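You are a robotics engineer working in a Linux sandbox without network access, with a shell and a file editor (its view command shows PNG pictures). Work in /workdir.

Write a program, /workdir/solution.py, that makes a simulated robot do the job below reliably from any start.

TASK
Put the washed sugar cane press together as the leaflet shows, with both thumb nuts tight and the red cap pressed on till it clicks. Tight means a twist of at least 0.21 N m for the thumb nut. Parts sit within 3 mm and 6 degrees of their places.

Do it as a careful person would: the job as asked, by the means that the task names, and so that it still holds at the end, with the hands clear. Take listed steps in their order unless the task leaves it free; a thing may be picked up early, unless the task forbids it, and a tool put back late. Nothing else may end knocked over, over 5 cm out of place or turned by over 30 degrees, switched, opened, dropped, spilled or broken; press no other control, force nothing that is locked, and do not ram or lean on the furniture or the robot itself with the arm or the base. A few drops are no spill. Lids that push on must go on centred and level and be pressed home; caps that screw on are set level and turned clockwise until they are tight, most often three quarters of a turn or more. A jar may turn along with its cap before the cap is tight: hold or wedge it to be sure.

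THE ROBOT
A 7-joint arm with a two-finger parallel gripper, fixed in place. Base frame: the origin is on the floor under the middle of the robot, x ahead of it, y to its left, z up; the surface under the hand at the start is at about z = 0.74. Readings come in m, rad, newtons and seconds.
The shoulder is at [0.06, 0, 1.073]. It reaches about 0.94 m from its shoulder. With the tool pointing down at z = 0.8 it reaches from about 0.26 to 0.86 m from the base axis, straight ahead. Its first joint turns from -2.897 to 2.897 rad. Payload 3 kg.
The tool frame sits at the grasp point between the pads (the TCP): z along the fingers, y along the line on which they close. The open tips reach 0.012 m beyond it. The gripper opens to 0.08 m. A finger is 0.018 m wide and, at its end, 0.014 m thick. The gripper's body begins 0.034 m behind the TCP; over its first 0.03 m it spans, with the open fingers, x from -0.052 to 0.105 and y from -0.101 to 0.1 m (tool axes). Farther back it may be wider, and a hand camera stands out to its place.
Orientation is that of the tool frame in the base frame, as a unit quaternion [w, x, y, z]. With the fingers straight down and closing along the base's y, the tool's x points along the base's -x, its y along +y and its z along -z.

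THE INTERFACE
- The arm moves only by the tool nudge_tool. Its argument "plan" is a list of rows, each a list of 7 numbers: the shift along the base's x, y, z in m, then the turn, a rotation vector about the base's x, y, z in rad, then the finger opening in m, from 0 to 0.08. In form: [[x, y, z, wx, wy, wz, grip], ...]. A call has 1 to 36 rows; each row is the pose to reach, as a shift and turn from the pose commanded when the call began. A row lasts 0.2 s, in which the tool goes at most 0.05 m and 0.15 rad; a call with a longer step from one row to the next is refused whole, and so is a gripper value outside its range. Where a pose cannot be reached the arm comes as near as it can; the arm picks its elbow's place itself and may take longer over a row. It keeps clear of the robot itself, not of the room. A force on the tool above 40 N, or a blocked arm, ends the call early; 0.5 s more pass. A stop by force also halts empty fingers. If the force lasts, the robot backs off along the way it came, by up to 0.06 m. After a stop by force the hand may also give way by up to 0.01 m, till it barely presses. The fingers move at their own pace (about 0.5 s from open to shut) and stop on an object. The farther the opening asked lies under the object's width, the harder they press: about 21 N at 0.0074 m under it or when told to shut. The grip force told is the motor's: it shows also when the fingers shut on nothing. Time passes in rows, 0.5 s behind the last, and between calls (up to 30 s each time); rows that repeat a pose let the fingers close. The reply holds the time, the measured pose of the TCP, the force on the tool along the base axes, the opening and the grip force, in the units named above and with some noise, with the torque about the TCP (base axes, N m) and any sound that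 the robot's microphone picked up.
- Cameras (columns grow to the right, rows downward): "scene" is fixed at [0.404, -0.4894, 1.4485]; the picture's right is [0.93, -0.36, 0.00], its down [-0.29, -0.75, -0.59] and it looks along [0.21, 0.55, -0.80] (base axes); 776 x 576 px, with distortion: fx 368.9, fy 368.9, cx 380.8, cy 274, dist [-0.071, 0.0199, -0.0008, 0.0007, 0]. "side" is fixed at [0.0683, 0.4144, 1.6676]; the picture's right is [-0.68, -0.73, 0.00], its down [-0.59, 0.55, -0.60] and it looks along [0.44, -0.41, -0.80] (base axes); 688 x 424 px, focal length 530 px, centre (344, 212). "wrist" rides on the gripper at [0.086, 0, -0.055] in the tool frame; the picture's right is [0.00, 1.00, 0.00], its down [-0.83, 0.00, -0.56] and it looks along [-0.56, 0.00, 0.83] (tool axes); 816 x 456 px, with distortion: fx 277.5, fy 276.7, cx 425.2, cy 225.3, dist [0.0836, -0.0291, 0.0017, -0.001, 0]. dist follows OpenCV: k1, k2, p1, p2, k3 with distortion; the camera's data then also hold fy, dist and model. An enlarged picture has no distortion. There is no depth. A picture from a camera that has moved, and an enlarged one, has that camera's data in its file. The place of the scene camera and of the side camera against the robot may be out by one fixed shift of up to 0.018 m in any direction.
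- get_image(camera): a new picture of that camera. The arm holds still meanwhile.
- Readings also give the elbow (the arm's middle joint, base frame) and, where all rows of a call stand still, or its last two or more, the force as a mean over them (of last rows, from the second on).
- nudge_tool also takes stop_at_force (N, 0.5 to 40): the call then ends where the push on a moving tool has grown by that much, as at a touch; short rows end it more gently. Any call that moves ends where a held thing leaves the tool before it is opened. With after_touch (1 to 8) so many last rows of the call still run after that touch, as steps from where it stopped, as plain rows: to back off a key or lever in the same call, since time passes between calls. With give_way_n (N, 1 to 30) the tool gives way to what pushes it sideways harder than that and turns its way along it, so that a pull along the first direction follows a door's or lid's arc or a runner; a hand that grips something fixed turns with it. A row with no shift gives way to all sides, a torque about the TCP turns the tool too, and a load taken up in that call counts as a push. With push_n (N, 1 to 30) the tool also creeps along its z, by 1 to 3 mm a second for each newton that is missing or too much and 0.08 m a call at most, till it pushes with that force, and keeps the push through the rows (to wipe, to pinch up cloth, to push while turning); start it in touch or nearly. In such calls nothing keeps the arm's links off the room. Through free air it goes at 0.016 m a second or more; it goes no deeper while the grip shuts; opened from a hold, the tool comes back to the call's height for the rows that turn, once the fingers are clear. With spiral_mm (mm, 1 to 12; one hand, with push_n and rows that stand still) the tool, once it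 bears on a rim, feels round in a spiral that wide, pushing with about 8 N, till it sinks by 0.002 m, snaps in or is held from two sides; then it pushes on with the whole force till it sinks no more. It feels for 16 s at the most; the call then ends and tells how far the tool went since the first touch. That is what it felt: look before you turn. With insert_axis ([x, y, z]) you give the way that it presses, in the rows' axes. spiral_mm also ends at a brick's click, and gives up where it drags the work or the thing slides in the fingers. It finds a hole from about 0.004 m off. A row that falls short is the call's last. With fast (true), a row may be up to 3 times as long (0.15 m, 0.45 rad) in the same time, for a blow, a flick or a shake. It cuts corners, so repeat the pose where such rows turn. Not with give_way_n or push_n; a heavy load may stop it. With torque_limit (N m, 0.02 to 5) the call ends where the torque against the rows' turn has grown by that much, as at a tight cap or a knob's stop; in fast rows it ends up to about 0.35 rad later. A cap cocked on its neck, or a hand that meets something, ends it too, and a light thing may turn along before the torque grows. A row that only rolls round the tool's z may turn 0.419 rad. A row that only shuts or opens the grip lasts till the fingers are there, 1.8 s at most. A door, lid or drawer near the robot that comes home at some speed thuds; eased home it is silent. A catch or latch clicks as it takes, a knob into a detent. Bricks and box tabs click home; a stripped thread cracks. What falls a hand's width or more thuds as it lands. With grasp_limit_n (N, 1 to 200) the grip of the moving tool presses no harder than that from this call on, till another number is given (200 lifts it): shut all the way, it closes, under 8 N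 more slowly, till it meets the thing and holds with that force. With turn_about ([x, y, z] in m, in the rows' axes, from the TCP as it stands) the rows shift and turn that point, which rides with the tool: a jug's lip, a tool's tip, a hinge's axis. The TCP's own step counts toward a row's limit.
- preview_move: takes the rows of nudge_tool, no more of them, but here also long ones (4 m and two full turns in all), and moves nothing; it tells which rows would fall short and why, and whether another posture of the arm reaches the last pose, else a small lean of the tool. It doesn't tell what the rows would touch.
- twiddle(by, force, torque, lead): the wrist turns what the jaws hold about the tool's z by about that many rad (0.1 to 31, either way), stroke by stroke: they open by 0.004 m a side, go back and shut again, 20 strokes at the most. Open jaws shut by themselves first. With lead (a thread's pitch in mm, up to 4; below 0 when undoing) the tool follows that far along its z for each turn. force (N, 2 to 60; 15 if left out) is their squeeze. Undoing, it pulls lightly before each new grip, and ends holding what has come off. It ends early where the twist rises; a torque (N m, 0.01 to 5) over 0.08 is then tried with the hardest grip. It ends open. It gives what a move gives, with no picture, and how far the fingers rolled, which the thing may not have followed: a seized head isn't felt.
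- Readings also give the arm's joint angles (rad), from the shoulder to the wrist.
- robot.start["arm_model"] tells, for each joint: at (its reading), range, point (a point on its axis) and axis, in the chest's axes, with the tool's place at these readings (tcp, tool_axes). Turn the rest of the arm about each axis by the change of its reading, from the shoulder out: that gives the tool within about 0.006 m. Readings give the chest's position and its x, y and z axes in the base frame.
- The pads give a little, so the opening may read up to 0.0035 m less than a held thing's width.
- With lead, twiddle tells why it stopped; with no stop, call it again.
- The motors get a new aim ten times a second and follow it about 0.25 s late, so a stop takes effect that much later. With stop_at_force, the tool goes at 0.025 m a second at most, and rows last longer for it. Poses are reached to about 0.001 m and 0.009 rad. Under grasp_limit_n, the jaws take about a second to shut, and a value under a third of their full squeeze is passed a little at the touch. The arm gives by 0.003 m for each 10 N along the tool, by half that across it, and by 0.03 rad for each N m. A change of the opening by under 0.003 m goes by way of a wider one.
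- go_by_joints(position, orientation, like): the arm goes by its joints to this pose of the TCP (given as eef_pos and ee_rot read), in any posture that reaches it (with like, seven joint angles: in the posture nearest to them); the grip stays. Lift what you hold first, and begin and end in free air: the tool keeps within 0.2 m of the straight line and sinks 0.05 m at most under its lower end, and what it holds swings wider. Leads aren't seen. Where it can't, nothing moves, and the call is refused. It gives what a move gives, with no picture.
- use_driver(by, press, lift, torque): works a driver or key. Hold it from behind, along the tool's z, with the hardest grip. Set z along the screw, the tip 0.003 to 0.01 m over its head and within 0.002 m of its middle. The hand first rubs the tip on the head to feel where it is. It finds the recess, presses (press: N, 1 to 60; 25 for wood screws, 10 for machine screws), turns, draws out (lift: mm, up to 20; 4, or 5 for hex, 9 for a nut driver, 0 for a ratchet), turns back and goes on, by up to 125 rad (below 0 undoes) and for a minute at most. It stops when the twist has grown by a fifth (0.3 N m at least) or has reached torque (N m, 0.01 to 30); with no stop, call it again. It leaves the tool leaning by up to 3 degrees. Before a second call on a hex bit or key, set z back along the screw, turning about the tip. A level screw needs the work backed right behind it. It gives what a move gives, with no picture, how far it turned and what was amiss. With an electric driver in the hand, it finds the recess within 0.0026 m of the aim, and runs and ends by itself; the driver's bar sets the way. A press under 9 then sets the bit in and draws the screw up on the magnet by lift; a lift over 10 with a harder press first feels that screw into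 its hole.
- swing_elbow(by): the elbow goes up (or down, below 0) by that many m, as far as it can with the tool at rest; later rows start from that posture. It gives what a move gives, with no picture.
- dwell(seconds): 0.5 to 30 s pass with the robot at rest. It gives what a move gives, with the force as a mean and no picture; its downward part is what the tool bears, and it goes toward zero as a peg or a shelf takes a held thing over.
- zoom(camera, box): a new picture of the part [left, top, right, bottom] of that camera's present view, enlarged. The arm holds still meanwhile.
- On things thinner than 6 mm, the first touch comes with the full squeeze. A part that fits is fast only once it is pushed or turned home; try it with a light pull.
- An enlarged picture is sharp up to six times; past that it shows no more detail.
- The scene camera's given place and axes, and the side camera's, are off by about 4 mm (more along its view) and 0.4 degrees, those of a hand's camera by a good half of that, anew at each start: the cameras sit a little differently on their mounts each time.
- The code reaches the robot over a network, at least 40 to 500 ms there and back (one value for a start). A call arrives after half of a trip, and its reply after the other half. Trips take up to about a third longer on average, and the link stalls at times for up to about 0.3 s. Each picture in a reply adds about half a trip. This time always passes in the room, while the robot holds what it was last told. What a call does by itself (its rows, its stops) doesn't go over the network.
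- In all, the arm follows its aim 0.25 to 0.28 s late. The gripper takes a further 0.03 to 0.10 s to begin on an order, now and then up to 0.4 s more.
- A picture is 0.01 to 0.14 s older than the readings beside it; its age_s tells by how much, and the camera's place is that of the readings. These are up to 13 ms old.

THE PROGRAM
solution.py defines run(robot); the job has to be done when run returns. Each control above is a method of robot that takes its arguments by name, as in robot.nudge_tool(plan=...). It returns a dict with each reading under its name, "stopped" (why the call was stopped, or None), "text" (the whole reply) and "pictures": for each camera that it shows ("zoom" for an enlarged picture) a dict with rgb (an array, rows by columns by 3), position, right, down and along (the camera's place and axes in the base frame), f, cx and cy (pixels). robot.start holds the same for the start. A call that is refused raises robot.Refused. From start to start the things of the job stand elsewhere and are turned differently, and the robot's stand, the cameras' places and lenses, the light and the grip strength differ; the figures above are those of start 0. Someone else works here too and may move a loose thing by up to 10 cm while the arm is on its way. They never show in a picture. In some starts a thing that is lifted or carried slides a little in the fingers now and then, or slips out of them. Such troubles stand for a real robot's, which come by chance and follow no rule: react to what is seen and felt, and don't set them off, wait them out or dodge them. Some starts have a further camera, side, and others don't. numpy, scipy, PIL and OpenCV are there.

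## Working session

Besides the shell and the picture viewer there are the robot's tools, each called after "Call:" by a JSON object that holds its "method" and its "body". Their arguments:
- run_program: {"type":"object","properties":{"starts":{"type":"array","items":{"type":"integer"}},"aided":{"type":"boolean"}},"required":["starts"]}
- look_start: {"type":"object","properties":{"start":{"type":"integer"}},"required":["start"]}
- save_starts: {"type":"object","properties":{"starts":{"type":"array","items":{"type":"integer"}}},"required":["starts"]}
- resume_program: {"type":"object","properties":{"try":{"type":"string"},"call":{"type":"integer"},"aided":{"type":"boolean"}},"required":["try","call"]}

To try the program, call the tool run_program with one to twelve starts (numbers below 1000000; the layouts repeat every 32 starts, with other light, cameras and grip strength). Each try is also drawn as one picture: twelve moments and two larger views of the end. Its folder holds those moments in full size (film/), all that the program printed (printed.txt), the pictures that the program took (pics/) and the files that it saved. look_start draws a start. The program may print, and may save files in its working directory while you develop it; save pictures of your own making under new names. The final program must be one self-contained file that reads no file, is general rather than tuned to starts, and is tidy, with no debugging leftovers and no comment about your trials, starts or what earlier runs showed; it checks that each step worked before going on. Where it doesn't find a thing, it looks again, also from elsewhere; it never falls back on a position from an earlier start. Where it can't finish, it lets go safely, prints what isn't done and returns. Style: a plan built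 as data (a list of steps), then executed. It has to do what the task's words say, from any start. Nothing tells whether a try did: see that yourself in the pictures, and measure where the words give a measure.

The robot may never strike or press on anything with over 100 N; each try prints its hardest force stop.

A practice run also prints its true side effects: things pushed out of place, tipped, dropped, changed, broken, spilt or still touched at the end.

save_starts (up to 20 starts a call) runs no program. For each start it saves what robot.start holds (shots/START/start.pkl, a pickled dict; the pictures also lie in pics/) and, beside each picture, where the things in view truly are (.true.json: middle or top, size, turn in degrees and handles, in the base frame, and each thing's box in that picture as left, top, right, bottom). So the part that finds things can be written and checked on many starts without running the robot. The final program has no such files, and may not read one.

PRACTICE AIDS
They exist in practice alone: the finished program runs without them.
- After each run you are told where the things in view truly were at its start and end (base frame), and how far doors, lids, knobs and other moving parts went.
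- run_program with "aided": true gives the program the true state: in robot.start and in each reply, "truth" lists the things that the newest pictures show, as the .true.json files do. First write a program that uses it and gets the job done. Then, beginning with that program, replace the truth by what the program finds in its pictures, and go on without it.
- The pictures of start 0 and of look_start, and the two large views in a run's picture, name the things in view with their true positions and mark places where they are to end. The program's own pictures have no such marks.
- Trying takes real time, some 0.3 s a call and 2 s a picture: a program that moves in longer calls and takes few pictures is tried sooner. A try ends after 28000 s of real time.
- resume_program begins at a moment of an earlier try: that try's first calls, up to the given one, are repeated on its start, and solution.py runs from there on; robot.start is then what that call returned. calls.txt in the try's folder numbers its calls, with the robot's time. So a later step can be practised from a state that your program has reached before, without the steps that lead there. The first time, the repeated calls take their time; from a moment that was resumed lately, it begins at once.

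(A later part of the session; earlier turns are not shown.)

```bash
cd /workdir && wc -l src/*.py && ls
```

```text
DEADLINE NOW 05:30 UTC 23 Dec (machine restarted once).
72: after a real slip the nut slid down the stud to 133.6 without catching the thread (normal catch at 140.5-140.9) -> spins for ever. Suspect it fell upside down; check.
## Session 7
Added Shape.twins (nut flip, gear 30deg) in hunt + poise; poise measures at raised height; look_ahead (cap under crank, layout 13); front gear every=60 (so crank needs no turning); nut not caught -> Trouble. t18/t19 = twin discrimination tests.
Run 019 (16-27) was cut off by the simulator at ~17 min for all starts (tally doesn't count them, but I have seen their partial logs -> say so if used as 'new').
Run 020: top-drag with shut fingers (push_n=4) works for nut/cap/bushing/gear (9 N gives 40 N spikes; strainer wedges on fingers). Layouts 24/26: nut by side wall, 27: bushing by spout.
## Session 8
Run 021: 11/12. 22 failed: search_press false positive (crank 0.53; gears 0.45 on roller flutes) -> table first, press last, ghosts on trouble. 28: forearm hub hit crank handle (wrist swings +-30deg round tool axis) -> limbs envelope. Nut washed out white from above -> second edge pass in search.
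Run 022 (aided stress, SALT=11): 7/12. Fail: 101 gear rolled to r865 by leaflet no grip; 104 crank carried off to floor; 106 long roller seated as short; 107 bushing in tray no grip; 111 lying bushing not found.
   69 src/dev.py
  363 src/p1_geometry.py
  211 src/p2_vision.py
  229 src/p3_detect.py
  179 src/p4_arm.py
  322 src/p5_plan.py
  600 src/p6_job.py
 1973 total
S.py
__pycache__
a.py
build.py
d1.py
drops.py
e1.py
fitlib.py
fitpics.py
fits.py
holds.py
lay.py
lg.sh
lib0.py
m1.py
m2.py
m3.py
pic.py
pics
plot.py
q.py
rep.py
runs
scen_drag.py
scen_drop.py
scen_slip.py
sheet.py
shots
solution.py
src
src_bak_s4
src_bak_s6
src_bak_s7
src_bak_s8
st.py
start0
summ.py
t1.py
t10.py
t11.py
t12.py
t13.py
t14.py
t15.py
t16.py
t17.py
t18.py
t19.py
t2.py
t20.py
t21.py
t22.py
t23.py
t3.py
t4.py
t5.py
t6.py
t7.py
t8.py
t9.py
tmp
```

```bash
cd /workdir && sed -n 1,420p src/p6_job.py
```

```text
# ---------------------------------------------------------------- the job

@dataclass
class Step:
    kind: str
    at: tuple                 # where the part's axis stands in the press
    entry: float              # the height of its foot when it first meets the press
    foot: float               # the height of its foot when it is home
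    action: str = "set_in"
    phase: float = 0.0        # its turn against the press, in degrees
    every: float = 10.0       # the turn after which it fits again
    corner: float = 0.0       # where its hexagon has a corner


PLAN = [
    Step("strainer", DRAIN, 51, 41),
    Step("bushing", FRONT, 56, 42),
    Step("bushing", LEFT, 56, 42),
    Step("bushing", RIGHT, 56, 42),
    Step("short roller", LEFT, 64, 46),
    Step("short roller", RIGHT, 64, 46),
    Step("long roller", FRONT, 64, 46),
    Step("plate", (0, 0), 171, 121, every=360),
    Step("nut", POSTS[0], 142.5, 133, "screw_on"),
    Step("nut", POSTS[1], 142.5, 133, "screw_on"),
    Step("gear", FRONT, 171, 133, "key_on", phase=0, every=60),
    Step("gear", LEFT, 153, 133, "key_on", phase=21, every=30),
    Step("gear", RIGHT, 153, 133, "key_on", phase=9, every=30),
    Step("crank", FRONT, 171, 147, "key_on", phase=210, every=360, corner=30),
    Step("cap", FRONT, 171, 162, "press_on"),
]
FURNISHINGS = ("carton", "leaflet", "holder")
NUT_TORQUES = (0.28, 0.28, 0.28, 0.28, 0.25, 0.25, 0.23)    # N m, lower where the fingers slip on the nut
ATTEMPTS = 12


def sits(kind, place, seat):
    """Whether a part at this place counts as being in the seat."""
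    askew = abs(wrap(heading(place[:3, 0]) - heading(seat[:3, 0]))) if SHAPES[kind].period > 1 else 0
    return norm((place - seat)[:3, 3]) < 4 and tilt(place) < 5 * DEG and askew < 5 * DEG


class Job:
    def __init__(self, robot):
        self.arm = Arm(robot)
        self.troubles = (Trouble, robot.Refused)
        self.press = None
        self.things = []
        self.surveys = 0
        self.strays = set()       # the kinds of which one got out of hand and may lie anywhere, any way up
        self.ghosts = []          # things that were seen from afar, but not from near by
        self.shunned = []         # tool poses at which taking or leaving a thing has failed
        self.held = None          # the thing in the fingers
        self.hold = np.eye(4)     # the tool's pose in that thing's frame
        self.width = 0.0          # the gap of the fingers on it

    # ------------------------------------------------------------ moving

    @property
    def room(self):
        return Room([thing for thing in self.things if thing is not self.held], self.shunned)

    @property
    def load(self):
        """The pose of the held thing."""
        return self.arm.tool @ inv(self.hold)

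    def move(self, poses, opening=None, retreat=False, **options):
        """Go through poses, minding the held thing and the arm. Gives the reason for a stop."""
        stopped = self.arm.follow(poses, opening, **options)
        if self.held and (self.arm.gap < self.width - 4 or "left the tool" in str(stopped)):
            lost, self.held = self.held, None
            self.things.remove(lost)
            self.strays.add(lost.kind)
            raise Trouble(f"the {lost.kind} slipped out of the fingers")
        if "leant on" in self.arm.reply["text"] and not retreat:
            raise Trouble("the arm touched something")
        return stopped

    def travel(self, tool, opening=None, floor=CRUISE):
        arm = self.arm
        for _ in range(3):
            if self.held:
                path = self.room.route(arm.aim, tool, arm.gap, (self.held.shape, inv(self.hold)))
            else:
                arm.unwind()
                path = self.room.route(arm.aim, tool, max(arm.gap, opening or 0), floor=floor)
            stopped = self.move(path, opening)
            if not stopped:
                return
            if stopped != SHORT:
                break
            if arm.winding > 1.2:
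                arm.unwind()
        raise Trouble(f"the arm was held up on its way ({stopped})")

    def feel_down(self, depth, force, step=1.5):
        """Lower the tool until it meets something; tells if it did."""
        rows = [above(self.arm.aim, -down) for down in np.linspace(0, depth, int(abs(depth) / step) + 2)[1:]]
        return bool(self.move(rows, stop_at_force=force))

    def rise(self):
        return self.move([within_reach(above(self.arm.aim, max(30, 210 - self.arm.aim[2, 3])))], retreat=True)

    def go_to_look(self, tools, floor=CRUISE):
        """Take the empty hand to the first of these poses that it reaches, or as near as it can get."""
        tool = self.room.raised(next(filter(reachable, tools), within_reach(tools[-1])), 80, floor=floor)
        try:
            self.travel(within_reach(tool), 80, floor)
        except Trouble:
            self.rise()

    # ------------------------------------------------------------ looking

    def find_press(self):
        """Find the press, and with it the camera's true place on the hand."""
        arm = self.arm
        views = [View(picture) for picture in arm.reply["pictures"].values()]
        for bearing in (0, 35, 70, -35, -70, None):
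            mark, place = max(map(spot_press, views), key=lambda fit: fit[0])
            log('press', mark, ps(place))  #D
            if mark > 0.5 and self.measure_press(place):
                return
            if bearing is not None:
                target = SHOULDER * (1, 1, 0) + 560 * turn(z=bearing * DEG)[:3, 0]
                self.move([within_reach(above(arm.aim, max(350 - arm.aim[2, 3], 0)))])
                self.move(between(arm.aim, viewpoint(target, bearing * DEG, 22 * DEG, 450)), 80)
                views = [arm.picture(), arm.picture("scene")]
        raise Trouble("the press is nowhere to be seen")

    def measure_press(self, place):
        self.press = Thing("press", place, fixed=True)
        self.things = [self.press]
        bed, views = carry(place, ring(70, 55, -25)[:, :3]), []
        for roll, slant, distance in ((-80, 22, 320), (-80, 26, 185), (10, 26, 185), (55, 14, 330),
                                      (100, 26, 185), (190, 26, 185)):
            tool = viewpoint(bed.mean(axis=0), azimuth(place) + roll * DEG, slant * DEG, distance)
            self.travel(within_reach(tool), 80, floor=CRUISE if views else 280)
            views.append(self.arm.zoom(bed, 15))
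        self.press.place, fix, support = calibrate(place, views)
        if support > 0.45:
            self.arm.fix = fix
        return support > 0.45

    @property
    def known(self):
        return [thing for thing in self.things if thing.fixed or thing.measured]

    def missing(self):
        """How many things of each kind are neither in their seats nor measured."""
        return Counter([*FURNISHINGS, *(step.kind for step in PLAN)]) - Counter(thing.kind for thing in self.known)

    def survey(self):
        """Look the whole table over afresh, each time from other places."""
        frame, views = self.press.place, []
        askew, aside = ((0, 0), (25, 50), (-25, -50))[self.surveys % 3]
        self.surveys += 1
        for x, y in (*((-130, y) for y in (-390, -130, 130, 390)), *((80, y) for y in (390, 130, -130, -390))):
            target = carry(frame, np.array([[x, y + aside, 0.0]]))[0]
            self.go_to_look([viewpoint(target, heading(frame[:3, 0]) + askew * DEG, slant * DEG, 400)
                             for slant in (10, 18, 26, 34, 42, 50, 10)], floor=280)
            views.append(self.arm.picture())
        self.things = self.known + Chart(frame, BENCH, views).search(self.missing(), self.known + self.ghosts)
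        trace_survey(self, views)  #D

    def look_round(self, points, distance, border):
        """Enlarged pictures of these points from three sides."""
        middle, views = (points.min(axis=0) + points.max(axis=0)) / 2, []
        for side in (-60, 30, 120) if self.surveys % 2 else (90, 0, -70):
            self.go_to_look([viewpoint(middle, azimuth(pose(middle)) + share * side * DEG, slant * DEG, distance)
                             for share, slant in ((1, 24), (0.7, 32), (0.5, 40), (0.3, 50), (0.3, 35))])
            views.append(self.arm.zoom(points, border))
        return views

    def search_press(self):
        """The stray parts that seem to have fallen on the press or against it."""
        strays, found = [kind for kind in self.missing() if kind in self.strays], []
        if strays:
            views = self.look_round(np.vstack([thing.cloud for thing in self.things if thing.fixed]), 300, 30)
        for stray in strays:
            bounds = np.add(TRAY, max(30, 0.6 * SHAPES[stray].size) * np.array([-1, 1, -1, 1]))
            chart = Chart(self.press.place, bounds, views)
            for _ in range(self.missing()[stray]):
                mark, thing = max((chart.hunt(kind, self.known + self.ghosts + found)
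                                   for kind in self.lookalikes(stray)), key=lambda fit: fit[0])
                if mark < 0.45:
                    break
                found.append(thing)
        return found

    def take_stock(self):
        """Find the loose things afresh. One that seems to be on the press counts if the table lacks it."""
        for thing in self.things:
            thing.measured &= thing.kind not in self.strays
        suspects = self.search_press()
        self.survey()
        rivals = [thing for thing in self.room.loose if any(thing.kind == each.kind for each in suspects)]
        self.things += suspects
        for thing in rivals:
            with suppress(Trouble):
                self.examine(thing)
        for thing in suspects:
            if thing.kind in self.missing() and all(norm(other.middle - thing.middle) > 9 for other in self.known):
                thing.measured = True
            else:
                self.things.remove(thing)

    def neighbours(self, thing):
        return [other for other in self.things if other is not thing and apart(other.place, thing.place) < 200]

    def lookalikes(self, kind):
        """A kind, and those that may be mistaken for it."""
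        family = next(family for family in FAMILIES if kind in family)
        return [other for other in family if other == kind or other in self.missing()]

    def examine(self, thing):
        """Measure a loose thing from three sides, whichever way up it lies, and make sure of its kind."""
        size = thing.shape.size
        x, y, _ = carry(inv(self.press.place), thing.middle[None])[0]
        reach = 22 + size / 4
        chart = Chart(self.press.place, (x - reach, x + reach, y - reach, y + reach),
                      self.look_round(thing.cloud, 160 + size, reach))
        others = [other for other in self.neighbours(thing) if other.fixed or norm(other.middle - thing.middle) > 30]
        mark, found = max((chart.hunt(kind, others) for kind in self.lookalikes(thing.kind)), key=lambda fit: fit[0])
        self.things.remove(thing)
        if mark < 0.42:
            self.ghosts.append(thing)
            raise Trouble(f"the {thing.kind} is not where it was seen")
        expected, thing.kind, thing.place, thing.measured = thing.kind, found.kind, found.place, True
        self.things.append(thing)
        if found.kind != expected:
            raise Trouble(f"what looked like a {expected} is a {found.kind}")

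    def inspect(self, thing):
        """Measure a loose thing from where the hand is, and from all round if that leaves a doubt."""
        start = thing.place
        view = self.arm.zoom(thing.cloud, 14)
        pivot = upright(*thing.middle[:2], heading(start[:3, 1]))
        if tilt(start) > 60 * DEG or thing.shape.period > 1:
            yaws = np.concatenate([span(12.5, 2.5), span(12.5, 2.5) + 180])
        else:
            yaws = span(30 if thing.shape.period else 0, 2.5)
        places = grid_of(start, pivot, span(11, 1.2), span(11, 1.2), turns=[turn(z=yaw * DEG) for yaw in yaws])
        fits = {kind: best_fit(SHAPES[kind], places, [view], 1.2, (3, 3, 0, 0, 0, 0.1 * (len(yaws) > 1)),
                               inv(start) @ pivot, screens_of(self.neighbours(thing)))
                for kind in self.lookalikes(thing.kind)}
        place, support = fits[thing.kind]
        trace_fit('inspect', view, thing.shape, start, place, support)  #D
        log('   rivals', *['%s %.2f' % (k, f[1]) for k, f in fits.items()])  #D
        if support > max(0.62, *(rival - 0.05 for _, rival in fits.values())):
            thing.place, thing.measured = place, True
        else:
            self.examine(thing)

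    def measure_hold(self, twins=()):
        """Find out how the held thing has moved in the fingers; tells if it could."""
        arm, shape = self.arm, self.held.shape
        view = arm.zoom(carry(self.load, shape.core), 10)
        tool = view.reported @ inv(MOUNT)
        screens, spin, fits = [(tool, fingers(arm.gap))], 0.03 * bool(shape.period), []
        for step in (1.0, 2.0):
            for start in (tool @ inv(self.hold) @ twin for twin in (np.eye(4), *twins)):
                places = grid_of(start, tool, span(6 * step, step), (0,), span(9 * step, step),
                                 [turn(y=lean * DEG) for lean in span(12 * step, 2)])
                fits.append((start, *best_fit(shape, places, [view], step, (3, 0.3, 2, 0.005, 0.06, spin),
                                              inv(start) @ tool, screens)))
            start, place, support = max(fits, key=lambda fit: fit[2])
            if support > 0.68:
                break
        log('   twins', *[fit[2] for fit in fits])  #D
        trace_fit('hold', view, shape, start, place, support, tool)  #D
        if support < 0.45:
            return False
        sideways, _, along = tool[:3, :3].T @ (place - start)[:3, 3]
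        if np.ptp(shape.core, axis=0).max() < 70 and abs(sideways) < 3.5 \
                and norm(turn_between(start, place)[:2]) < 3 * DEG:
            # One picture tells a small thing's distance less well than the grasp does.
            slid = pose((along + 0.67 * sideways) * tool[:3, 2]) @ start
            place = refine(shape, slid, [view], (0, 0, 2, 0, 0, spin), (1, 0.7, 0.5), tool, screens)[0]
            log('   kept', tool[:3, :3].T @ (place - start)[:3, 3])  #D
        self.hold = inv(place) @ tool
        return True

    def measure_shaft(self, step):
        """The heading of a corner of the hexagon on a roller's shaft."""
        shape = SHAPES["long shaft" if step.at == FRONT else "short shaft"]
        start = self.press.place @ upright(*step.at, z=46)
        top, fits = carry(start, shape.cloud), []
        screens = screens_of(thing for thing in self.things if thing.fixed and thing.kind == "gear")
        places = grid_of(start, start, span(1.5, 0.5), span(1.5, 0.5), span(1, 1),
                         [turn(z=yaw * DEG) for yaw in span(30, 3)])
        for facing in (0, 70, -70):
            self.go_to_look([viewpoint(top.mean(axis=0), azimuth(start) + facing * DEG, 26 * DEG, 110)])
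            view = self.arm.zoom(top, 5)
            fits.append(best_fit(shape, places, [view], 0.5, (1, 1, 1, 0, 0, 0.1), screens=screens))
            trace_fit('shaft', view, shape, start, *fits[-1])  #D
            if fits[-1][1] > 0.6:
                break
        return heading(max(fits, key=lambda fit: fit[1])[0][:3, 0])

    def check(self, thing, seat):
        """Look if a part that was let go sits in its seat."""
        shape = thing.shape
        view = self.arm.zoom(carry(seat, shape.core), 10)
        yaws = span({"gear": 30, "crank": 12}.get(thing.kind, 0), 3)
        places = grid_of(seat, seat, span(1, 1), span(1, 1), np.arange(-3, 26), [turn(z=yaw * DEG) for yaw in yaws])
        place, support = best_fit(shape, places, [view], 1.0, (0.3, 0.3, 3, 0.02, 0.02, 0.1 * bool(shape.period)),
                                  screens=screens_of(self.neighbours(thing)))
        trace_fit('check', view, shape, seat, place, support, self.press.place)  #D
        if support < 0.5 or not sits(thing.kind, place, seat):
            raise Trouble(f"the {thing.kind} does not sit in its place")
        thing.place = place

    # ------------------------------------------------------------ taking and leaving

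    def reach_down(self, thing, grip):
        """Lower the fingers beside a thing."""
        arm, tool = self.arm, thing.place @ grip.tool
        thing.measured = False
        over = above(tool, thing.cloud[:, 2].max() - lowest(fingers(grip.opening), tool) + 4)
        self.move(between(arm.aim, above(tool, arm.aim[2, 3] - tool[2, 3])), grip.opening)
        if self.move([over, over], stop_at_force=8) not in (None, SHORT):
            raise Trouble(f"the hand met something over the {thing.kind}")
        arm.settle(tool, 0.8)
        if self.feel_down(arm.tool[2, 3] - tool[2, 3], 6, step=4) and arm.tool[2, 3] > tool[2, 3] + 2.5:
            raise Trouble(f"the fingers met something on their way down to the {thing.kind}")

    def pick(self, thing, grip):
        arm = self.arm
        self.reach_down(thing, grip)
        arm.grip(0)
        if abs(arm.gap + 0.5 - grip.width) > 3:
            if arm.gap > 3:
                self.strays.add(thing.kind)
            arm.grip(grip.opening)
            raise Trouble(f"the fingers did not close on the {thing.kind}")
        self.held, self.width, self.hold = thing, arm.gap, inv(thing.place) @ arm.tool
        closing = self.hold[:3, 1]
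        self.hold[:3, 3] -= closing * (closing @ (self.hold - grip.tool)[:3, 3])

    def push(self, thing, grip, place):
        arm, way = self.arm, (place - thing.place)[:3, 3]
        self.reach_down(thing, grip)
        start, on_top = arm.tool, lowest(fingers(0), arm.tool) > thing.middle[2] + 2
        path = [pose(share * way) @ arm.aim for share in np.linspace(0, 1, int(norm(way) / 3) + 2)]
        if on_top:
            self.move(path[:1] * 3 + path, push_n=4.5, insert_axis=[0, 0, -1])
        else:
            self.move(path, stop_at_force=15)
            self.move([pose(-5 * unit(way)) @ arm.aim])
        thing.place = pose((arm.tool - start)[:3, 3] * (1, 1, 0) - unit(way)) @ thing.place
        self.rise()

    def let_go(self, play=8):
        arm = self.arm
        self.held.place, self.held = self.load, None
        self.move([arm.aim] * 2, self.width + 1.5 + play, retreat=True)
        self.move([above(arm.aim, 5), above(arm.aim, 15), above(arm.aim, 35)], retreat=True)

    def park(self, place):
        """Leave the held thing on the table."""
        thing = self.held
        self.travel(above(place, 45) @ self.hold)
        if not (sure := self.measure_hold()):
            self.strays.add(thing.kind)
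        self.move([above(place, 42) @ self.hold] * 2)
        if not self.feel_down(36, 5, step=5):
            self.feel_down(14 if sure else 50, 3, step=1)
        elif sure and self.load[2, 3] > place[2, 3] + 14:
            raise Trouble(f"something lies where the {thing.kind} was to be left")
        self.let_go(12)
        thing.place = come_to_rest(thing.shape, thing.place)

    @property
    def spots(self):
        """Places on the table that may serve to leave a part at."""
        x, y = np.meshgrid(np.arange(-210, 170, 20.0), np.arange(-500, 501, 20.0))
        spots = carry(self.press.place, np.column_stack([x.ravel(), y.ravel(), 0 * x.ravel()]))
        for tool in self.shunned:
            spots = spots[norm(spots[:, :2] - tool[:2, 3], axis=1) > 70]
        return spots[abs(norm((spots - SHOULDER)[:, :2], axis=1) - 550) < 150]

    def choose(self, kind, seats):
        """The loose part to use next: one that lies on the press, else the easiest to take."""
        loose = [thing for thing in self.things if thing.kind == kind and not thing.fixed]
        if not loose:
            self.strays.add(kind)
            raise Trouble(f"no {kind} was found")
        return min(loose, key=lambda thing: (thing.cloud[:, 2].min() < 25, not direct(self.room, thing, seats, 1),
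                                             apart(thing.place, self.press.place)))

    def fetch(self, wanted, seats):
        """Get a part into the fingers by a grip that serves its seat."""
        for _ in range(16):
            if wanted.kind in self.strays and not wanted.measured:
                self.examine(wanted)
            move = next_move(self.room, wanted, seats, self.spots)
            thing, grip, place = move.thing, move.grip, move.place
            log(' grip', thing.kind, ts(thing.place @ grip.tool), grip.tool[:3, 3], grip.opening, grip.cost, place is not None and ps(place))  #D
            tool = thing.place @ grip.tool
            way = inv(self.arm.aim) @ hover(tool)
            if norm(way[:3, 3]) > 6 or norm(turn_between(np.eye(4), way)) > 6 * DEG:
                self.travel(hover(tool), grip.opening)
            if not thing.measured:
                self.inspect(thing)
                continue
            with self.risking(tool):
                if grip.width:
                    self.pick(thing, grip)
                else:
                    self.push(thing, grip, place)
            if place is None:
                return
            if grip.width:
                with self.risking(place @ grip.tool):
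                    self.park(place)
        raise Trouble(f"the {wanted.kind} could not be brought into a good grip")
```

```bash
cd /workdir && sed -n 420,600p src/p6_job.py; cat src/dev.py; cat scen_slip.py
```

```text
    @contextmanager
    def risking(self, tool):
        """A tool pose stays shunned if the work at it ends in trouble."""
        self.shunned.append(tool)
        yield
        self.shunned.pop()

    # ------------------------------------------------------------ seating parts

    def poise(self, step, seats, shaft):
        """Bring the held part exactly over the seat that suits the hand, in line with the shaft; gives the seat."""
        arm, room, thing, height = self.arm, self.room, self.held, step.entry - step.foot + 3
        seat = room.best_place(seats, self.hold, self.width + 8)
        self.travel(room.raised(above(seat, height + 10) @ self.hold, arm.gap, (thing.shape, inv(self.hold))))
        sure = self.measure_hold(thing.shape.twins)
        seats = [seat for seat in seats if norm(turn_between(self.load, seat)) < 36 * DEG]
        if not (sure and seats):
            raise Trouble(f"the {thing.kind} does not sit in the fingers as it should")
        seat = min(seats, key=lambda seat: norm(turn_between(self.load, seat)))
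        askew = 0.0 if shaft is None else wrap(shaft + step.corner * DEG - heading(seat[:3, 0]), 60 * DEG)
        log(' askew', np.degrees(askew))  #D
        tool = above(seat, height) @ turn(z=askew) @ self.hold
        self.move([above(tool, max(arm.aim[2, 3] - tool[2, 3] - 8, 3))] * 2)
        if self.feel_down(arm.aim[2, 3] - tool[2, 3], 10, step=5):
            raise Trouble(f"the {thing.kind} met something over its seat")
        arm.settle(tool, 0.5, inv(self.hold))
        return seat

    def swivel(self, angle, lift=0.0):
        """Turn the held thing about its own axis."""
        place = above(self.arm.aim, lift) @ inv(self.hold)
        shares = [*np.linspace(0, 1, int(abs(angle) / 0.06) + 2), 1]
        self.move([place @ turn(z=angle * share) @ self.hold for share in shares])

    def sink(self, goal, beyond, swivels=(), feel_round=True):
        """Lower the held thing's foot to a height, feeling for the way in where it catches."""
        for angle in (0, *swivels):
            if angle:
                self.swivel(angle * DEG, lift=1.5)
            self.feel_down(max(self.load[2, 3] - goal + beyond, 0), 8)
            for _ in range(2 * feel_round):
                if self.load[2, 3] > goal + 2.5:
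                    self.move([self.arm.aim] * 3, push_n=10, spiral_mm=3.5)
            if self.load[2, 3] > goal + 3.5 and not angle:
                self.measure_hold()
            log(' height', self.load[2, 3], goal)  #D
            if self.load[2, 3] < goal + 3.5:
                return
        raise Trouble(f"the {self.held.kind} did not go in")

    def set_in(self, step, seat):
        self.sink(step.foot, 3, swivels=(0.7, -1.4))
        self.let_go()

    def screw_on(self, step, seat):
        arm = self.arm
        fresh = self.load[2, 3] > step.entry + 1
        self.feel_down(max(self.load[2, 3] - step.foot, 1), 5, step=1)
        log(' height', self.load[2, 3], step.foot)  #D
        if fresh and self.load[2, 3] < step.foot + 4:
            raise Trouble("the nut slides over the thread")
        roll = arm.reply["joint angles"][6]
        self.held.place, self.held = seat, None
        for spell, torque in enumerate(NUT_TORQUES):
            arm.call("twiddle", by=31, force=15, torque=torque, lead=1.25)
            arm.aim, arm.opening = arm.tool, arm.gap
            if tight := "torque asked for" in arm.reply["text"]:
                break
            if spell > 1 and arm.tool[2, 3] > step.foot + 17:
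                self.feel_down(arm.tool[2, 3] - step.foot - 15, 5)
        back = roll - arm.reply["joint angles"][6]
        self.move([above(arm.aim, 15), above(arm.aim, 35)])
        self.move([arm.aim @ turn(z=back * share) for share in np.linspace(0, 1, 9)[1:]])
        if not tight:
            raise Trouble("the nut did not come tight")

    def key_on(self, step, seat):
        """Slip a part on its hexagon, turn it with the roller to where it belongs, and lower it home."""
        keyed = 148 if step.kind == "gear" else 152
        self.sink(keyed - 0.7, -0.7, swivels=(8, -16, 24, -32))
        if self.load[2, 3] > step.foot + 2 or step.kind == "crank":
            for play in (3.5, -3.5, 0):
                self.swivel(wrap(heading(seat[:3, 0]) + play * DEG - heading(self.load[:3, 0])), lift=0.1)
            self.sink(step.foot, 3, swivels=(10, -20, 25), feel_round=step.kind == "crank")
        self.let_go(6)

    def press_on(self, step, seat):
        arm = self.arm
        arm.sounds = ""
        self.sink(step.foot + 1.5, 2)
        for force in (22, 34):
            if not arm.heard_click:
                self.feel_down(3 + 0.4 * force, force, step=1)
        log(' height', self.load[2, 3], step.foot)  #D
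        if not arm.heard_click:
            raise Trouble("the cap did not click")
        self.move([arm.tool])
        self.let_go()

    def carry_out(self, step):
        seats = [self.press.place @ upright(*step.at, (step.phase + yaw) * DEG, step.foot)
                 for yaw in np.arange(0, 360, step.every)]
        thing = self.choose(step.kind, seats)
        if thing.measured and any(sits(step.kind, thing.place, seat) for seat in seats) \
                and {"screw_on": False, "press_on": self.arm.heard_click}.get(step.action, True):
            thing.fixed = True
            return
        shaft = self.measure_shaft(step) if step.action == "key_on" else None
        self.fetch(thing, seats)
        try:
            if apart(self.load, seats[0]) < 2.5 and tilt(self.load) < 5 * DEG and self.load[2, 3] < step.entry + 1:
                seat = min(seats, key=lambda seat: norm(turn_between(self.load, seat)))
            else:
                seat = self.poise(step, seats, shaft)
            getattr(self, step.action)(step, seat)
            self.check(thing, seat)
        except Trouble:
            self.strays.add(step.kind)
            raise
        thing.fixed = True

    # ------------------------------------------------------------ mending what went wrong

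    def put_down(self):
        """Come up, and leave what the fingers hold on the table."""
        if self.rise() not in (None, SHORT) and self.held:
            self.strays.add(self.held.kind)
            self.let_go()
        if thing := self.held:
            thing.place = self.load
            grip, steady = Grip(self.hold, self.width, min(self.width + 14, 80)), thing.shape.steady
            for rest in leavings(thing, self.hold, grip.opening, (0, steady, -steady, AS_IT_LIES, *ON_SIDE)):
                if (place := self.room.parking(thing, grip, rest, self.spots, lambda *moved: True)) is not None:
                    with self.risking(place @ self.hold):
                        return self.park(place)
            raise Trouble(f"there is no place to leave the {thing.kind}")

    def do(self, step):
        self.ghosts, self.shunned = [], []
        for thing in self.things:
            thing.measured = False
        for attempt in range(ATTEMPTS):
            try:
                if attempt:
                    self.put_down()
                    self.take_stock()
                return self.carry_out(step)
            except self.troubles as trouble:
                print(f"{step.kind}: {trouble}")
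                log('TROUBLE', trouble)  #D
                trace_scene(self)  #D
        raise Trouble(f"the {step.kind} could not be fitted")

    def withdraw(self):
        """Leave the hand empty and clear of everything."""
        with suppress(*self.troubles):
            self.put_down()
        with suppress(*self.troubles):
            if self.held:
                self.feel_down(self.load[2, 3] + 20, 4, step=4)
                self.let_go()
        with suppress(*self.troubles):
            self.rise()


def run(robot):
    job, steps = Job(robot), list(PLAN)
    resume(job)  #D
    try:
        job.find_press()
        job.survey()
        while steps:
            skip(job, steps[0])  #D
            job.do(steps[0])
            del steps[0]
        print("The press is put together.")
    except job.troubles as trouble:
        print(f"Giving up: {trouble}. Not done: {', '.join(step.kind for step in steps)}.")
    finally:
        job.withdraw()
import os, pickle, time, traceback, base64
_LOG=None; _T0=time.time(); _STATE={'calls':0,'pics':0,'fits':0,'from':0}; RESUME=None; STOP_AT=99; MAXT=8
def log(*a):
    global _LOG
    if _LOG is None: _LOG=open('log.txt','w')
    print(*[np.round(x,2).tolist() if isinstance(x,(np.ndarray,float,np.floating)) else x for x in a],file=_LOG,flush=True)
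def ps(m):
    return '(%.1f %.1f %.1f yaw %.1f tilt %.1f)'%(*m[:3,3],np.degrees(heading(m[:3,0])),np.degrees(tilt(m)))
def ts(m):
    l,r=posture(m); return '(%.1f %.1f %.1f roll %.1f lean %.1f,%.1f)'%(*m[:3,3],np.degrees(r),*np.degrees(l[:2]))
def trace_call(arm,control,args):
    _STATE['calls']+=1; r=arm.reply
    known=('t:','eef_pos','ee_rot','ft_','grip_width','grasp_force','joint','elbow','chest','mean force','truth','stops so far')
    extra=[l for l in r['text'].splitlines() if not l.startswith(known)]
    a=' '.join(str(len(v)) if k=='plan' else '%s=%s'%(k[:5],np.round(v,3)) for k,v in args.items())
    log('   #%d t%.0f %s'%(_STATE['calls'],r['t'],control[:2]),a,ts(arm.tool),'w%.1f'%arm.gap+(' G%.0f'%r['grasp_force'] if r['grasp_force']>3 else ''),'F%.0f,%.0f,%.1f'%tuple(r['ft_force']),'T%.2f,%.2f,%.2f'%tuple(r['ft_torque']),'q%.1f,%.1f,%.1f'%tuple(np.array(r['joint angles'])[[0,2,6]]),(' | '.join(extra) or r['stopped'] or '').split('; the commanded')[0].replace('the force on the tool changed by as much as was asked','force'))
def trace_picture(arm,picture):
    _STATE['calls']+=1; _STATE['pics']+=1
    d=(View(picture).reported@inv(MOUNT)-arm.tool)[:3,3]
    if 0.3<norm(d)<50: log('   skew',d)
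def trace_fit(name,view,shape,start,place,support,frame=None):
    _STATE['fits']+=1; n=_STATE['fits']
    frame=np.eye(4) if frame is None else frame; R=frame[:3,:3].T
    log('  fit%d %s %.2f'%(n,name,support),'d',R@(place-start)[:3,3],'rot',np.degrees(R@turn_between(start,place)).round(1),ps(place) if name=='inspect' else '')
    im=cv2.cvtColor(view.rgb,cv2.COLOR_RGB2BGR)
    for p in view.project(carry(place,sighted(shape,place,view)[:,:3])):
        cv2.circle(im,(int(p[0]*16),int(p[1]*16)),16,(0,0,255),-1,cv2.LINE_AA,4)
    cv2.imwrite('fit%03d.jpg'%n,im)
    keep('fit%03d'%n,dict(name=name,rgb=cv2.imencode('.jpg',view.rgb,[1,97])[1],view={k:v for k,v in vars(view).items() if k in('reported','pose','focal','centre','lens','size')},kind=[k for k in SHAPES if SHAPES[k] is shape][0],start=start,place=place,frame=frame,gap=_STATE['job'].arm.gap,things=[(t.kind,t.place,t.fixed) for t in _STATE['job'].things]))
def keep(name,obj):
    pickle.dump(obj,open(name+'.pkl','wb'))
OFFERS=[]
def trace_offer(offer,free):
    OFFERS.append((offer,free))
def resume(job):
    _STATE['job']=job
    if RESUME is None: return False
    s=pickle.loads(base64.b64decode(RESUME)); job.things=[Thing(*t) for t in s['things']]; job.press=job.things[0]
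    a=job.arm; a.fix,a.skew,a.opening=s['fix'],s['skew'],s['opening']; a.aim=a.tool; _STATE['from']=s['index']; _STATE['calls']=s['calls']
    return True
def skip(job,step):
    i=[k for k,s in enumerate(PLAN) if s is step][0]
    if i>=STOP_AT: raise SystemExit('stop')
    a=job.arm; keep('state%02d'%i,dict(things=[(t.kind,t.place,t.fixed) for t in job.things],fix=a.fix,skew=a.skew,opening=a.opening,index=i,calls=_STATE['calls']))
    log('STEP',i,step.kind,step.at,'after call',_STATE['calls'],'real %.0f'%(time.time()-_T0))
    return False
def trace_survey(job,views):
    keep('survey%d'%job.surveys,dict(press=job.press.place,things=[(t.kind,t.place,t.fixed) for t in job.things],views=[dict(rgb=cv2.imencode('.png',v.rgb)[1],view={k:x for k,x in vars(v).items() if k in('reported','pose','focal','centre','lens','size')},gap=80) for v in views]))
    log('  found','; '.join('%s %d,%d%s'%(t.kind[:7],*t.place[:2,3],' L' if tilt(t.place)>0.2 else '') for t in job.things if not t.fixed))
def trace_scene(job):
    _STATE['trouble']=n=_STATE.get('trouble',0)+1
    for c in ('wrist','scene'): cv2.imwrite('trouble%d_%s.jpg'%(n,c),job.arm.picture(c).rgb[...,::-1])
    if n>MAXT: raise SystemExit('too many troubles')
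HUNTS=[]
def trace_hunt(chart,fits,known):
    HUNTS.append(fits)
    if 'job' not in _STATE: return
    _STATE['hunts']=n=_STATE.get('hunts',0)+1; fits=sorted(fits[1:],key=lambda f:-f[0])
    log('  hunt%d'%n,*['%s %.2f %s'%(t.kind,m,ps(t.place)) for m,t in fits[:2]])
    keep('hunt%d'%n,dict(frame=chart.frame,cells=(chart.cells[0,0],chart.cells[-1,-1]),known=[(t.kind,t.place,t.fixed) for t in known],fits=[(m,t.kind,t.place) for m,t in fits],views=[dict(rgb=cv2.imencode('.png',v.rgb)[1],view={k:x for k,x in vars(v).items() if k in('reported','pose','focal','centre','lens','size')},gap=80) for v in chart.views]))
    if fits: cv2.imwrite('hunt%d.jpg'%n,overlay(chart.views,fits[0][1]))
def overlay(views,t,size=260):
    out=[]
    for v in views:
        c=carry(t.place,t.shape.middle[None])[0]; k=size/(2.9*t.shape.size*v.scale(c)); p0=v.project(c)
        im=cv2.warpAffine(cv2.cvtColor(v.rgb,cv2.COLOR_RGB2BGR),np.array([[k,0,size/2-k*p0[0]],[0,k,size/2-k*p0[1]]]),(size,size),flags=cv2.INTER_CUBIC)
        for p in (v.project(carry(t.place,sighted(t.shape,t.place,v)[:,:3]))-p0)*k+size/2: cv2.circle(im,(int(p[0]*16),int(p[1]*16)),14,(0,0,255),-1,cv2.LINE_AA,4)
        out.append(im)
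    return np.hstack(out)
_call = Arm.call
def _slippy(self, control, **a):
    job = _STATE['job']
    if 'rng' not in _STATE:
        seed = int(abs(self.robot.start['eef_pos'][0]) * 1e5 + abs(self.robot.start['eef_pos'][1]) * 1e4) + SALT
        _STATE['rng'] = rng = np.random.default_rng(seed); _STATE['lifts'] = 0
        _STATE['drops'] = {int(rng.integers(1, 5)), int(rng.integers(5, 19))}; log('DROPS', _STATE['drops'])
    if control == 'nudge_tool' and job.held and len(a['plan']) > 7 and 'stop_at_force' not in a and _STATE.get('was') is not job.hold and _STATE.get('fresh'):
        _STATE['lifts'] += 1; _STATE['fresh'] = False
        if _STATE['lifts'] in _STATE['drops']:
            n = len(a['plan']); cut = int(min(n - 1, 30) * _STATE['rng'].uniform(0.15, 1) ** 0.6)
            rows = [list(r) for r in (a['plan'] + [a['plan'][-1]] * 6)[:cut + 2]]
            rows += [list(rows[-1]) for _ in range(4)]
            for r in rows[cut:cut + 3]: r[6] = min(0.08, self.gap / 1000 + 0.03)
            _call(self, control, plan=rows); log('DROP', job.held.kind, cut, n, (inv(job.press.place) @ job.load)[:3, 3])
            self.aim = self.tool
            return 'the held thing left the tool'
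    if not job.held: _STATE['fresh'] = True
    return _call(self, control, **a)
Arm.call = _slippy
```

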